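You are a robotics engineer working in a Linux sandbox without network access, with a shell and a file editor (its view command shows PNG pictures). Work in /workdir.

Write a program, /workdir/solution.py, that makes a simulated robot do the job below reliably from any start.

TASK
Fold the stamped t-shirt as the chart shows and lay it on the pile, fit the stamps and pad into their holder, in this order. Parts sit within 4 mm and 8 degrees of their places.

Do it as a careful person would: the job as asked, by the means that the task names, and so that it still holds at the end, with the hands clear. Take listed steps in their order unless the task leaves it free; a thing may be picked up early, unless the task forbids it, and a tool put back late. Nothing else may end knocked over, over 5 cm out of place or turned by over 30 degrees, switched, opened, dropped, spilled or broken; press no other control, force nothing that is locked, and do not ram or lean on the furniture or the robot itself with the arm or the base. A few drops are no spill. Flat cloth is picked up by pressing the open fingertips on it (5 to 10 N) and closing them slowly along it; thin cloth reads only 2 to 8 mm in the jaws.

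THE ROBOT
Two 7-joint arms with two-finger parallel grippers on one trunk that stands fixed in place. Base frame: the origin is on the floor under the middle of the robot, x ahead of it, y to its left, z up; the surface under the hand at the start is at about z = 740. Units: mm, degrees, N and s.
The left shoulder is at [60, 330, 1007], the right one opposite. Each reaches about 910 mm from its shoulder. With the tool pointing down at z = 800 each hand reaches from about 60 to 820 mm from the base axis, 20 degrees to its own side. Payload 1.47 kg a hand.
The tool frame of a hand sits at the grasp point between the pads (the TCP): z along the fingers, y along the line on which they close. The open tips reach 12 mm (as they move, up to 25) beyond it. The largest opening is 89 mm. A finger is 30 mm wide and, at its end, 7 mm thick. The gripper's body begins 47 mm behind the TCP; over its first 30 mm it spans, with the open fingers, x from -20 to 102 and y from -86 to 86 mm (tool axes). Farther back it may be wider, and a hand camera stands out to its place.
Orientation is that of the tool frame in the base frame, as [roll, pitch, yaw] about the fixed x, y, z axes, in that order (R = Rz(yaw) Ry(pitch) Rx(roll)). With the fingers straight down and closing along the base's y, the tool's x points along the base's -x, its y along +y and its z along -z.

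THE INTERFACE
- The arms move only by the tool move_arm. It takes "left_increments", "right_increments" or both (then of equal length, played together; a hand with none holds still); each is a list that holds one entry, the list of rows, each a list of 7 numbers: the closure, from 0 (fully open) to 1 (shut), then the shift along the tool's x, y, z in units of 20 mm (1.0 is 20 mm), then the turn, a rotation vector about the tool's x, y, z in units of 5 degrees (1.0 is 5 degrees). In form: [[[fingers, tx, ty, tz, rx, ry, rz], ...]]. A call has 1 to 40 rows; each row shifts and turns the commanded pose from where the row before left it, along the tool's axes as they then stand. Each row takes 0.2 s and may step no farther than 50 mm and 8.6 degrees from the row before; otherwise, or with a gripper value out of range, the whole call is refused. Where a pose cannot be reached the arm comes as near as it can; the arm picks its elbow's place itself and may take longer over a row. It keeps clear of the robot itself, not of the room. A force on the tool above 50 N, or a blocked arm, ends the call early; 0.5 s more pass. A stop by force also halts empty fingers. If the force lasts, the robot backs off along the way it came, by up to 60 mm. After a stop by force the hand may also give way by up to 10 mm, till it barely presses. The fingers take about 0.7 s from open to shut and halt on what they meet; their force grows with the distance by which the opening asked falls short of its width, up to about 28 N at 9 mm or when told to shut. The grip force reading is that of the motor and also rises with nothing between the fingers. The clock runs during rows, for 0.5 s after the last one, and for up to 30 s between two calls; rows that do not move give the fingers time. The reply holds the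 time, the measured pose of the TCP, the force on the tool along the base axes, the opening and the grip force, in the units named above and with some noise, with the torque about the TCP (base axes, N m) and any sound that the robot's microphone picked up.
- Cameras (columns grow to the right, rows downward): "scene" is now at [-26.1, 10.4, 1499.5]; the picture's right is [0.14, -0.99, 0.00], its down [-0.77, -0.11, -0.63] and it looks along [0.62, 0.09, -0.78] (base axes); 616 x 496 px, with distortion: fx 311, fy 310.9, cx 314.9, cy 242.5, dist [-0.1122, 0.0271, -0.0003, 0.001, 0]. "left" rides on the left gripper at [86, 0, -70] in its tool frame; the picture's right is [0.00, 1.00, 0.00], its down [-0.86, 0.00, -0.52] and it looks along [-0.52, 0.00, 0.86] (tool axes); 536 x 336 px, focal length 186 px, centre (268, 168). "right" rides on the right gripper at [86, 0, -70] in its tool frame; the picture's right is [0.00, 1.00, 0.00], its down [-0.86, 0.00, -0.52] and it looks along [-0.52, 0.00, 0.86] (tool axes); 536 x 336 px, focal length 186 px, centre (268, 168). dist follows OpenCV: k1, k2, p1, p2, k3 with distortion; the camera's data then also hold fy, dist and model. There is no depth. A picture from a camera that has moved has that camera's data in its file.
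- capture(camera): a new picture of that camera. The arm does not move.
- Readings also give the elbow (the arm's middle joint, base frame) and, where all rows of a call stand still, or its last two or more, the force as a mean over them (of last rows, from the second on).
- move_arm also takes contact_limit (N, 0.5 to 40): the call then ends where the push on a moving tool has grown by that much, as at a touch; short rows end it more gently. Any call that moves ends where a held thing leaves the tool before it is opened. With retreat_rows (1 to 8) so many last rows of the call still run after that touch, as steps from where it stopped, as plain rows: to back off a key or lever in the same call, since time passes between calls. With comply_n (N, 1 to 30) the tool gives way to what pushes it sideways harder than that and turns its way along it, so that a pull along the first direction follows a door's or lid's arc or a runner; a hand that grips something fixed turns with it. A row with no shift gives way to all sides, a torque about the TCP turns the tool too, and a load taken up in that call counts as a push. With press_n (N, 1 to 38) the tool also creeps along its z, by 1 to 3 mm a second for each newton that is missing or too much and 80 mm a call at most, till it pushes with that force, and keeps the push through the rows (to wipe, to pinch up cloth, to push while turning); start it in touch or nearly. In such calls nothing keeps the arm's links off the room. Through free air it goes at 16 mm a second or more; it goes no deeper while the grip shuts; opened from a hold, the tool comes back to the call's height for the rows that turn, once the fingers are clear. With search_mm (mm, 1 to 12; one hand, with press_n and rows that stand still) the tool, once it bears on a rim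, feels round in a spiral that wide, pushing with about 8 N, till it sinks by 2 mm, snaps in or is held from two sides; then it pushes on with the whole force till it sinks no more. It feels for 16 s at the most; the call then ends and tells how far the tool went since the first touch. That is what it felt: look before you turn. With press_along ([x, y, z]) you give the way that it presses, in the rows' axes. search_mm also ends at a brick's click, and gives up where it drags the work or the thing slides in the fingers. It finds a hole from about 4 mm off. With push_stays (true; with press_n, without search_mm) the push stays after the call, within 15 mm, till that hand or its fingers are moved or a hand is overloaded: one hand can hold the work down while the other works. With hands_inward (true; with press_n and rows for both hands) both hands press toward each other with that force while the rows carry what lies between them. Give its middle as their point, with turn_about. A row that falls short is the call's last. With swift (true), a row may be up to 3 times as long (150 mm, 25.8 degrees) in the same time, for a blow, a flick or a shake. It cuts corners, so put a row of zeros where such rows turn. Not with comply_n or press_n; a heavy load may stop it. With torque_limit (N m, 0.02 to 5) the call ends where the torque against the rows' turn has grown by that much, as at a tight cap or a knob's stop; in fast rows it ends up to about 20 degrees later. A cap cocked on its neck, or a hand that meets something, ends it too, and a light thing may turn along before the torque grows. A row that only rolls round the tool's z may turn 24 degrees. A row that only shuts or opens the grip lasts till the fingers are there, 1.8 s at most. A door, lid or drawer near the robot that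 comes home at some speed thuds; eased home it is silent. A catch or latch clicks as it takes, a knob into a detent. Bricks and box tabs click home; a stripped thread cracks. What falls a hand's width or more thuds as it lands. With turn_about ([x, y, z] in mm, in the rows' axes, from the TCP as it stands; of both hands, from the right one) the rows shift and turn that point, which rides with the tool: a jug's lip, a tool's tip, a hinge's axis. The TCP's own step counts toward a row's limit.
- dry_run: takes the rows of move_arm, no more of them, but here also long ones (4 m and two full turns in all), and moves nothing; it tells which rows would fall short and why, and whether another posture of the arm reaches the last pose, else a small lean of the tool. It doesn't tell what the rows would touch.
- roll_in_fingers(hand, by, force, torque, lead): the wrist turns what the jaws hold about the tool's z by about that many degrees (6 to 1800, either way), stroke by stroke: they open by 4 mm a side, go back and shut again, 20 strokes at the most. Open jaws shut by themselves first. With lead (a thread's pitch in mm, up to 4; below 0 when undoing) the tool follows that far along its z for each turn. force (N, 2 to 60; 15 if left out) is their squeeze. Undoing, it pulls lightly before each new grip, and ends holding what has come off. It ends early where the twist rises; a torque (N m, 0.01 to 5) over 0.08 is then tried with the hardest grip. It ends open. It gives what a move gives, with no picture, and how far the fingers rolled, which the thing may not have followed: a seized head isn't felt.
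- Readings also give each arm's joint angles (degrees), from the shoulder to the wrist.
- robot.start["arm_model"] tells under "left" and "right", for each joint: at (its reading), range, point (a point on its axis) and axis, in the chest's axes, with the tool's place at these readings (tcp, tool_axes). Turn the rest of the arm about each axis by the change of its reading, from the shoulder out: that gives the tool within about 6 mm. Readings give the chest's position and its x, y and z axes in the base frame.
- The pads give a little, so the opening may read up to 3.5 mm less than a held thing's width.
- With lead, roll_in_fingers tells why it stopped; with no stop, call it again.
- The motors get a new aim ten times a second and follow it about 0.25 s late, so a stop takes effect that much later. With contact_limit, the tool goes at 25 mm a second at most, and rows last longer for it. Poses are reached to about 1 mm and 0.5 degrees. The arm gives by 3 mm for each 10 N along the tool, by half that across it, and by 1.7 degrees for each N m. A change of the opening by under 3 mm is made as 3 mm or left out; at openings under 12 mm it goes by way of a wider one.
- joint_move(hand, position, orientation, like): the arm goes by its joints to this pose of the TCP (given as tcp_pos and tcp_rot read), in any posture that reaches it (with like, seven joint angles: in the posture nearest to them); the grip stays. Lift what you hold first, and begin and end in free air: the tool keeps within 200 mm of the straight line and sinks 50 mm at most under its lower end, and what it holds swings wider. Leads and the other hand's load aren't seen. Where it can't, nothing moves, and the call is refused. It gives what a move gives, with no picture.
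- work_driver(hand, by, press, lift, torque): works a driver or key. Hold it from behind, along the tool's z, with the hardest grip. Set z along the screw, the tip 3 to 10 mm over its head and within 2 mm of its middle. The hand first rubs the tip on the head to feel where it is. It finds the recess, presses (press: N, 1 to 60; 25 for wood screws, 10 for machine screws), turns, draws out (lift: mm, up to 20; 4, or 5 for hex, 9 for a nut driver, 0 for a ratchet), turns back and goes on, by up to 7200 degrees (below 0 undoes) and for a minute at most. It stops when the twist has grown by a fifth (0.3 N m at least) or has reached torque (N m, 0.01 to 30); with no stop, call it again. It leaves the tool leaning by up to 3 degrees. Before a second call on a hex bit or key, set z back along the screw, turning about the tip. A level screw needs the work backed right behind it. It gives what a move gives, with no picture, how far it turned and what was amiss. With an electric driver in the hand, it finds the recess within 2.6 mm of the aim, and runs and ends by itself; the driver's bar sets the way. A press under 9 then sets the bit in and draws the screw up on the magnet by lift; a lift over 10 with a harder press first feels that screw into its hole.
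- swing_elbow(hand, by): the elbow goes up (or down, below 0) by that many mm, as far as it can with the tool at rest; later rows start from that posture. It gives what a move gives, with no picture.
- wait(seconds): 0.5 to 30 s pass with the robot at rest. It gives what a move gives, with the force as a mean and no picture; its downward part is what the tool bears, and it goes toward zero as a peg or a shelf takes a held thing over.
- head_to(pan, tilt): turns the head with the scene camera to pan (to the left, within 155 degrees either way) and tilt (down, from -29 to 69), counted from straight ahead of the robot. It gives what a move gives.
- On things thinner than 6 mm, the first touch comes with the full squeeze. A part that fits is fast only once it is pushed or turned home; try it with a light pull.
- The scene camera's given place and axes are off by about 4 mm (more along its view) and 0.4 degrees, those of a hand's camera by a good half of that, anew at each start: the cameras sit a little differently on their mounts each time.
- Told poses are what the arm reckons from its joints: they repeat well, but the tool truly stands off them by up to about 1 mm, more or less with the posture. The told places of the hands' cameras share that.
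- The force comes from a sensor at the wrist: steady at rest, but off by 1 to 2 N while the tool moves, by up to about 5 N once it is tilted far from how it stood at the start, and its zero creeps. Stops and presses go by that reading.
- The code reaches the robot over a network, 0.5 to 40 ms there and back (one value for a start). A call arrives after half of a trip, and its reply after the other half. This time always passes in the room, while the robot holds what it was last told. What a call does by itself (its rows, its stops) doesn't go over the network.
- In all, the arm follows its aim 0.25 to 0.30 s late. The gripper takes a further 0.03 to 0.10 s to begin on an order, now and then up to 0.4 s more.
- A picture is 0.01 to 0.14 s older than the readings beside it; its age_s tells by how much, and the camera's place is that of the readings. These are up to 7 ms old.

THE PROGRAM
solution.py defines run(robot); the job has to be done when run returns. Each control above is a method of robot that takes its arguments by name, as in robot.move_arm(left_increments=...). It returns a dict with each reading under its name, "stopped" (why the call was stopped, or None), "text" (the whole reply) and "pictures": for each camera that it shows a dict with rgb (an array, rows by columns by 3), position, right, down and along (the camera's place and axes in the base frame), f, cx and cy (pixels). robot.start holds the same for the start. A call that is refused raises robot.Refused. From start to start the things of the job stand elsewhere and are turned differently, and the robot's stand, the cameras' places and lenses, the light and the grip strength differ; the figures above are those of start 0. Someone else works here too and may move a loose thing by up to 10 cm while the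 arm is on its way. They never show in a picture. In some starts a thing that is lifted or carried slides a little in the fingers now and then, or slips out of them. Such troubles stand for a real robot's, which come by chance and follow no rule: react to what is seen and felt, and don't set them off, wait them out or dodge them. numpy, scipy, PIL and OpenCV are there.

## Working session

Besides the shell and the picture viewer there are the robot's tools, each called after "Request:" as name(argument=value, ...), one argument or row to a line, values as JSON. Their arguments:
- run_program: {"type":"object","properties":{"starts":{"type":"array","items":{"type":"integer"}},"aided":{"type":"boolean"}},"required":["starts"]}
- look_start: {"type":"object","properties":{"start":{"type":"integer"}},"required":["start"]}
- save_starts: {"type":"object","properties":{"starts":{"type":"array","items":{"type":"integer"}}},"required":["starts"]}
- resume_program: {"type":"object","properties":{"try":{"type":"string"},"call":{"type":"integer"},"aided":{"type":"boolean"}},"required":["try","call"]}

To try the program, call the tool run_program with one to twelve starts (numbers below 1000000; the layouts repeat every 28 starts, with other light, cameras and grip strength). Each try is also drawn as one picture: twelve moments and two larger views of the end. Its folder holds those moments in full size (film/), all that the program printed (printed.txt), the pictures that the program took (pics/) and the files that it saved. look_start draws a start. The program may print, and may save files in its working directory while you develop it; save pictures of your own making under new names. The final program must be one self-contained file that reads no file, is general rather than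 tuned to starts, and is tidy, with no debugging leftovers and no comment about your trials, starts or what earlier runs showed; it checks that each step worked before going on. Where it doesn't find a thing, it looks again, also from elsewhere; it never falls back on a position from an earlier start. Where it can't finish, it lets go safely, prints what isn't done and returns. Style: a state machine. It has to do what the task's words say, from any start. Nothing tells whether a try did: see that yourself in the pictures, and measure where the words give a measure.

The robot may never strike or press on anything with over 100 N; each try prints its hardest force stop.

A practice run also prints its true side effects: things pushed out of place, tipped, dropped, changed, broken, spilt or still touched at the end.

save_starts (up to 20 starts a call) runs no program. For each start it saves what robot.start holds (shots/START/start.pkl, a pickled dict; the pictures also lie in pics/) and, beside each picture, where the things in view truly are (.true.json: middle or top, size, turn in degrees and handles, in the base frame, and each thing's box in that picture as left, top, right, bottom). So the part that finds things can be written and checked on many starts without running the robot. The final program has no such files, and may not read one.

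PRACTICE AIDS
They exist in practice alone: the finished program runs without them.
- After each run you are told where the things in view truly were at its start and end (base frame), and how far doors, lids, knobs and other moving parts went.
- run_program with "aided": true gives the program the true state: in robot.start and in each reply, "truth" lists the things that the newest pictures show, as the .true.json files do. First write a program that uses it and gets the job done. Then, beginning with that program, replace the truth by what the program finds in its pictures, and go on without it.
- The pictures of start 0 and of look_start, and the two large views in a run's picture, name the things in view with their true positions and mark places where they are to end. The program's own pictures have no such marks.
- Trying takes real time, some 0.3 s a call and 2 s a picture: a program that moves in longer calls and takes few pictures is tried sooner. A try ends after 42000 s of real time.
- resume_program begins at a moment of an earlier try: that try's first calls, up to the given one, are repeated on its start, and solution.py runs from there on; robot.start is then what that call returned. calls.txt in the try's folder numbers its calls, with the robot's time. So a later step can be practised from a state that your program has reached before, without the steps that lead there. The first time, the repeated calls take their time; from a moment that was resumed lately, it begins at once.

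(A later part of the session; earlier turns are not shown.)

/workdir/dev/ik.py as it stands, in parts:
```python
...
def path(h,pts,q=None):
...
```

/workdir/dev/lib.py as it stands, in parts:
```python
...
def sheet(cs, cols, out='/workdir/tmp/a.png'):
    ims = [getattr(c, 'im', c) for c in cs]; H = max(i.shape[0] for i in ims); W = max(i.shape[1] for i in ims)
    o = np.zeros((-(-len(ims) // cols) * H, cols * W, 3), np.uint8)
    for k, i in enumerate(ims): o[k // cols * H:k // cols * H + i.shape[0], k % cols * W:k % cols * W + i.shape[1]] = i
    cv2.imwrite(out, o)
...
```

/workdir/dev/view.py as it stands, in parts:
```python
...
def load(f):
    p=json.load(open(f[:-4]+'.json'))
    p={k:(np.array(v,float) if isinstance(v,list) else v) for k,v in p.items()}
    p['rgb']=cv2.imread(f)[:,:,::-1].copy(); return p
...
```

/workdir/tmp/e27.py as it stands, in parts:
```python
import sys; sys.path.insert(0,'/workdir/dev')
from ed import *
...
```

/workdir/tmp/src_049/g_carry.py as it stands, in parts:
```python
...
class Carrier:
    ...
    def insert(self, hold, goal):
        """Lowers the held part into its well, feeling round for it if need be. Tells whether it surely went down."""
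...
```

View /workdir/tmp/a.png

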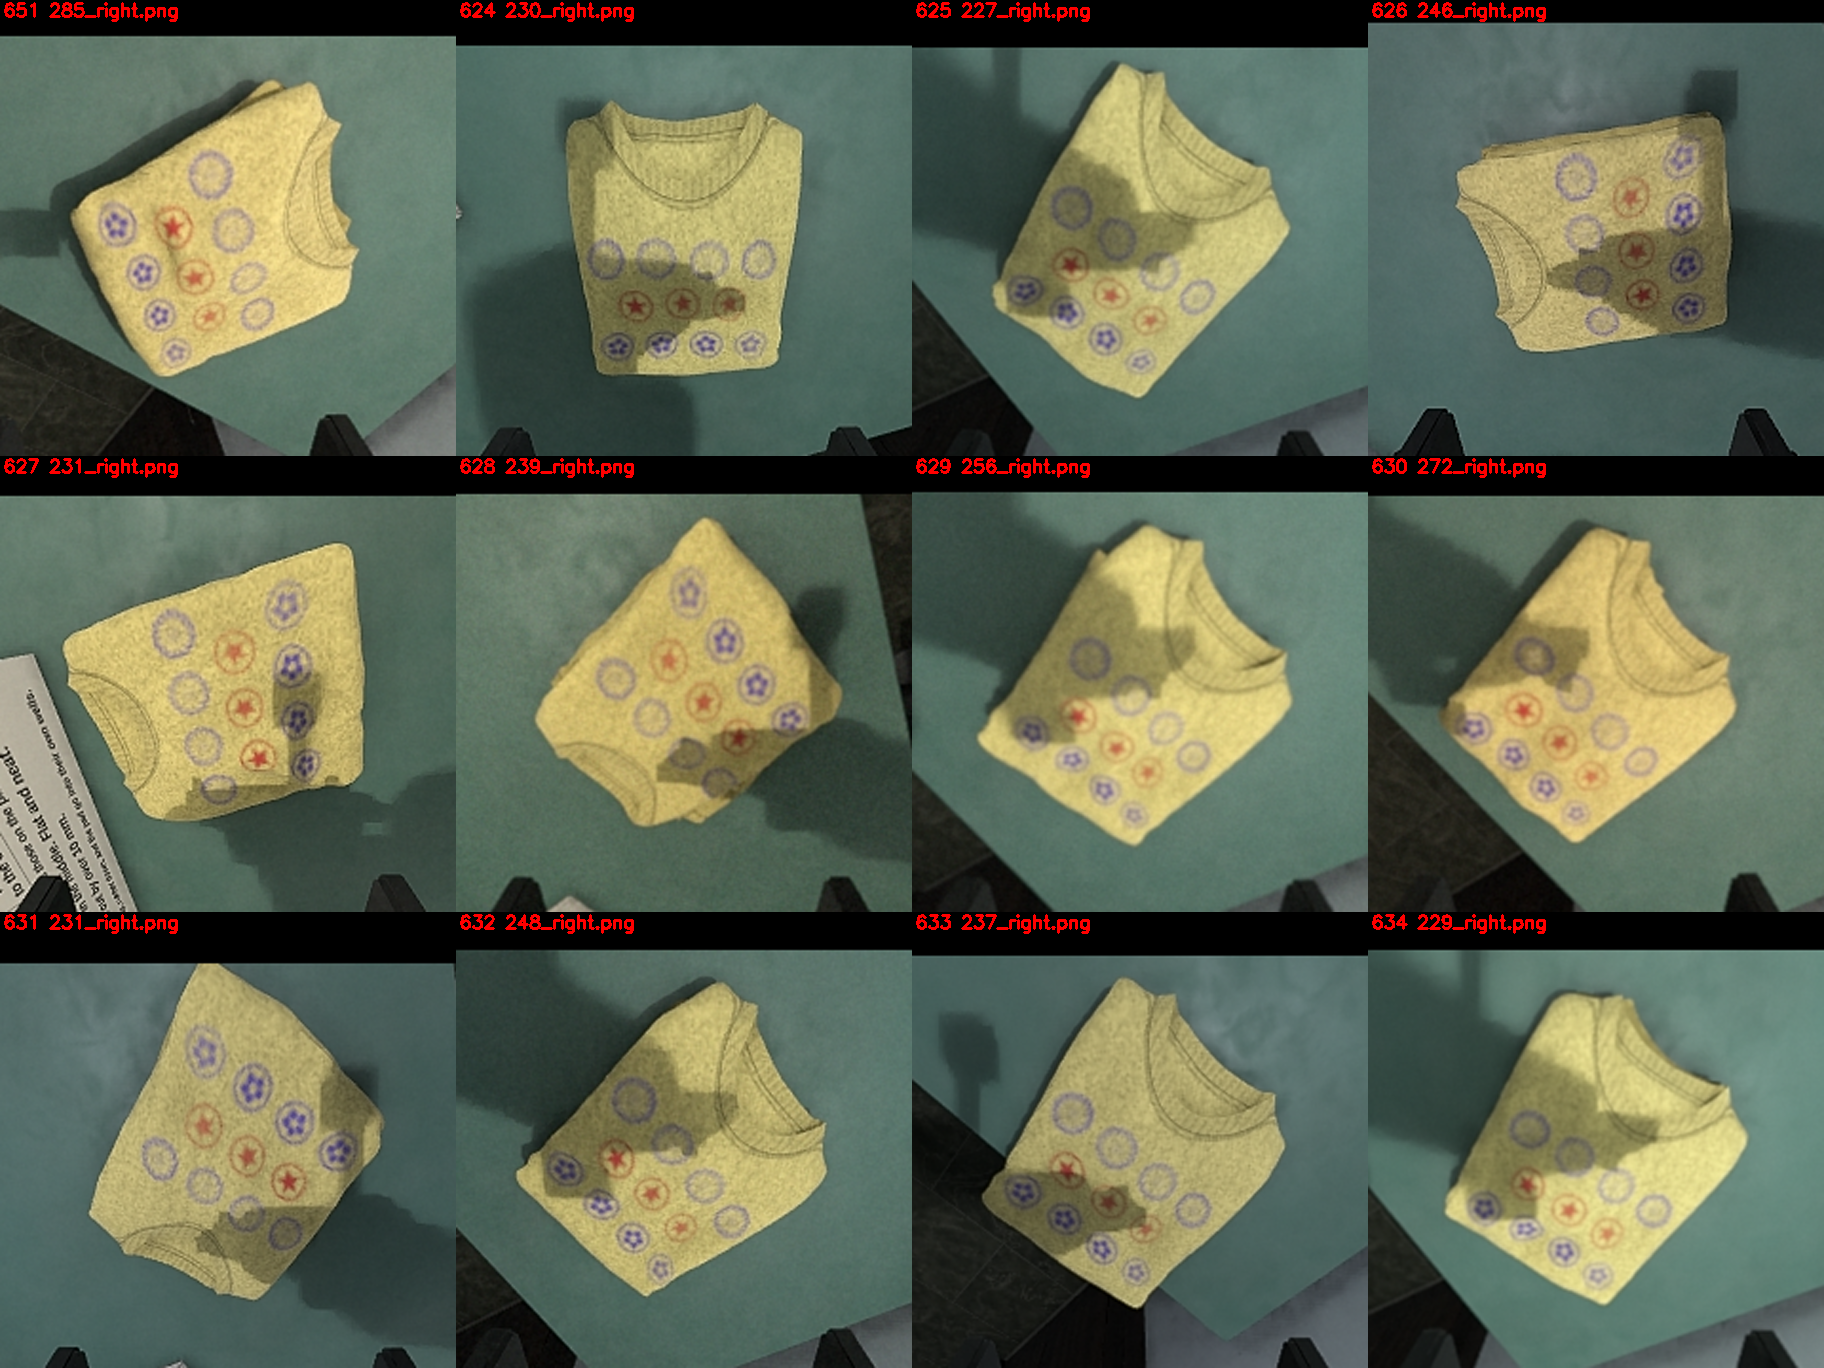

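```bash
cd /workdir; cat > tmp/t62.py <<'E'
import sys,glob,json; sys.path.insert(0,'/workdir/dev')
import numpy as np, cv2
# true end places as told by run 049: holder start, holder end, round, square, hexagon, oblong, pad, shirt middle, neck, top of pile
D={651:((720,-264,-63),(717,-269,-62),(718,-203,0),(745,-255,117),(665,-231,118),(692,-282,118),(743,-317,118),(516,-934),(612,-990),(530,-944,-110)),
624:((536,186,-7),(537,184,-7),(484,222,0),(542,214,-6),(476,162,113),(535,158,-7),(594,177,-7),(525,-528),(629,-572),(528,-534,-111)),
625:((700,128,4),(704,126,4),(644,153,0),(702,158,-176),(649,94,3),(706,98,-176),(760,130,4),(517,-556),(616,-494),(523,-554,-61)),
626:((657,70,13),(661,69,13),(598,87,0),(655,100,-77),(611,27,133),(668,43,13),(716,82,-167),(529,-644),(631,-695),(532,-652,-115)),
627:((733,179,99),(731,178,99),(710,117,0),(701,174,-171),(769,126,99),(758,183,-81),(724,235,-81),(607,-452),(733,-452),None),
628:((623,177,-177),(625,176,-176),(686,149,0),(628,145,-176),(682,209,64),(624,203,-177),(570,173,3),(438,-539),(557,-506),(445,-541,-74)),
629:((567,-50,100),(570,-53,100),(549,-116,0),(539,-59,-81),(608,-106,-80),(598,-49,-80),(561,2,-80),(596,-656),(713,-628),None),
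630:((695,38,121),(696,40,121),(700,-25,0),(671,24,31),(752,6,121),(719,53,-59),(667,89,121),(472,-619),(580,-594),(480,-621,-83)),
631:((508,53,-16),(507,44,-17),(461,90,0),(517,73,-107),(444,33,163),(499,17,163),(561,28,-17),(465,-551),(565,-479),(478,-548,-56)),
632:((651,227,-176),(653,230,-177),(713,202,0),(655,198,3),(710,262,-177),(652,257,-177),(598,227,4),(494,-572),(612,-553),(499,-572,-80)),
633:((714,112,96),(715,109,96),(691,47,0),(684,105,7),(751,54,156),(742,111,96),(709,164,-83),(689,-684),(806,-668),None),
634:((682,264,-105),(679,262,-105),(724,310,0),(708,253,75),(667,325,-105),(653,268,76),(665,207,76),(517,-567),(615,-511),(535,-560,-60))}
W=[((-58,31),0),((.5,31),90),((-58,-28.7),60),((.3,-27.5),180),((56.5,-.6),180)]
def loc(f,p,a=0):
    t=np.radians(f[2]+a); d=np.subtract(p[:2],f[:2]); return np.array([d@[np.cos(t),np.sin(t)],d@[-np.sin(t),np.cos(t)]])
def size(s,mid):
    out=[]
    for f in sorted(glob.glob(f'runs/049_start{s}/pics/*_right.png')):
        im=cv2.imread(f); h=cv2.cvtColor(im,cv2.COLOR_BGR2HSV)
        m=((h[...,0]>15)&(h[...,0]<40)&(h[...,1]>70)&(h[...,2]>45))
        if m[70:200,200:340].mean()<0.45: continue
        j=json.load(open(f[:-4]+'.json')); n,l,st,_=cv2.connectedComponentsWithStats(cv2.morphologyEx(m.astype('u1'),cv2.MORPH_OPEN,np.ones((3,3))))
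        ys,xs=np.nonzero(l==1+st[1:,4].argmax())
        r=np.outer((xs-j['cx'])/j['f'],j['right'])+np.outer((ys-j['cy'])/j['f'],j['down'])+j['along']
        p=np.array(j['position']); xy=(p+r*((793-p[2])/r[:,2])[:,None])[:,:2]
        out.append(sorted(cv2.minAreaRect(xy.astype('f4'))[1],reverse=True))
    return np.round(np.median(out[-3:],axis=0)).astype(int)
for s,(h0,h,*r) in D.items():
    parts,mid,neck,pile=r[:5],r[5],r[6],r[7]
    off=max(np.linalg.norm(loc(h,p)-w) for p,(w,_) in zip(parts,W))
    ang=max(abs((p[2]-h[2]+k/2)%k-k/2) for p,(_,k) in zip(parts,W) if k)
    print(s,f'parts {off:.1f} mm {ang:.0f} deg; holder {np.hypot(h[0]-h0[0],h[1]-h0[1]):.0f} mm;','outline',size(s,mid),
          *(['middle',loc(pile,mid,90).round(),'neck',loc(pile,neck,90).round()] if pile else ['pile not told']))
E
python tmp/t62.py 2>&1 | cut -c1-150 | tail -14; python - <<'E'
import sys,glob; sys.path.insert(0,'/workdir/dev')
from lib import *
ims=[]
for s in (651,624,625,626,627,628,629,630,631,632,633,634):
    im=cv2.imread(sorted(glob.glob(f'/workdir/runs/049_start{s}/film/11_*.png'))[0]); h,w=im.shape[:2]
    im=cv2.resize(im[:int(h*.72)],(620,int(620*h*.72/w))); cv2.putText(im,str(s),(3,22),0,0.8,(0,0,255),2); ims.append(im)
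sheet(ims,3)
E
```

```text
651 parts 2.2 mm 1 deg; holder 6 mm; outline [234 196] middle [-17.   5.] neck [ 93. -15.]
624 parts 1.7 mm 1 deg; holder 2 mm; outline [229 187] middle [-5.  5.] neck [108.   1.]
625 parts 1.1 mm 1 deg; holder 4 mm; outline [243 188] middle [-6.  1.] neck [110.   7.]
626 parts 1.0 mm 0 deg; holder 4 mm; outline [224 187] middle [-6.  6.] neck [108.   3.]
627 parts 1.7 mm 0 deg; holder 2 mm; outline [245 197] pile not told
628 parts 1.4 mm 1 deg; holder 2 mm; outline [235 198] middle [-6.  4.] neck [117.   3.]
629 parts 1.4 mm 1 deg; holder 4 mm; outline [242 201] pile not told
630 parts 1.9 mm 0 deg; holder 2 mm; outline [232 192] middle [-8.  3.] neck [103.  15.]
631 parts 1.1 mm 0 deg; holder 9 mm; outline [243 194] middle [-12.   5.] neck [111.   9.]
632 parts 1.6 mm 1 deg; holder 4 mm; outline [237 194] middle [-5.  1.] neck [115.  -1.]
633 parts 1.4 mm 1 deg; holder 3 mm; outline [235 191] pile not told
634 parts 1.3 mm 1 deg; holder 4 mm; outline [233 197] middle [-19.   3.] neck [94.  2.]
```

View /workdir/tmp/a.png

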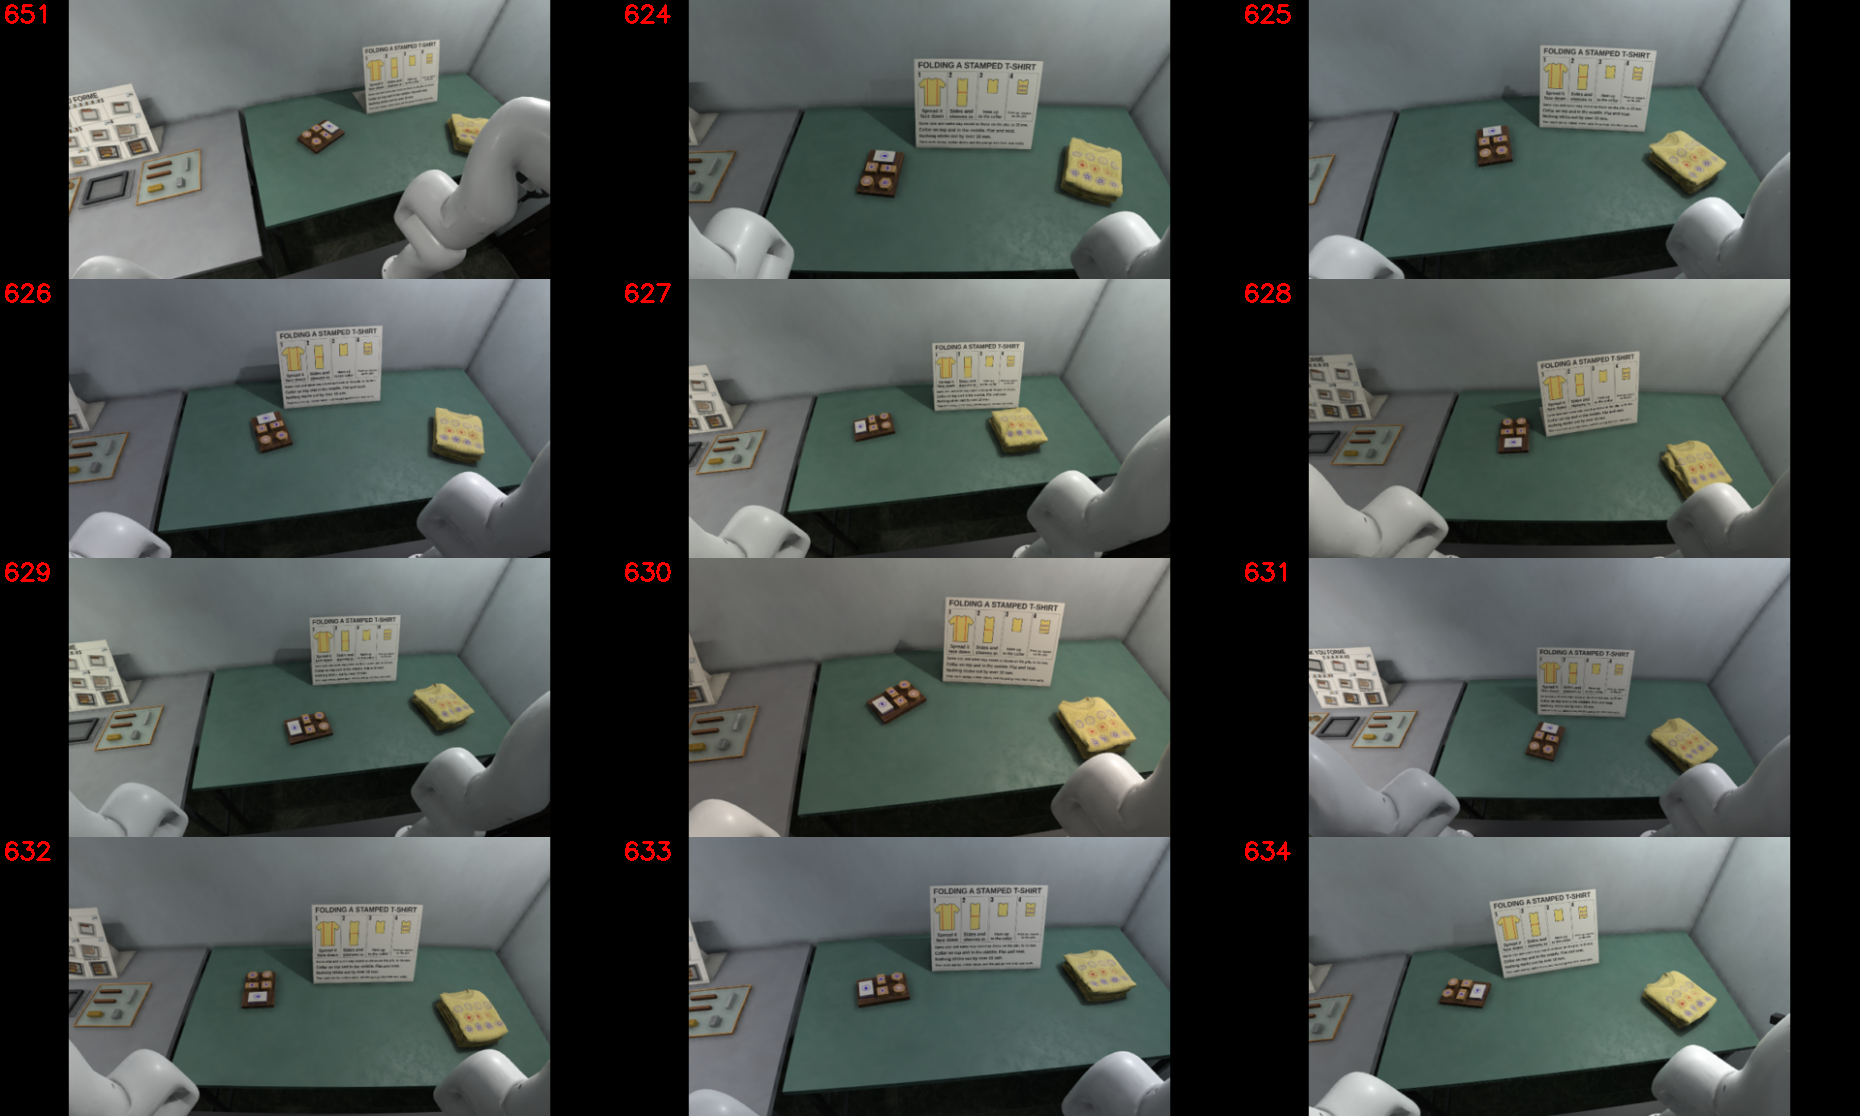

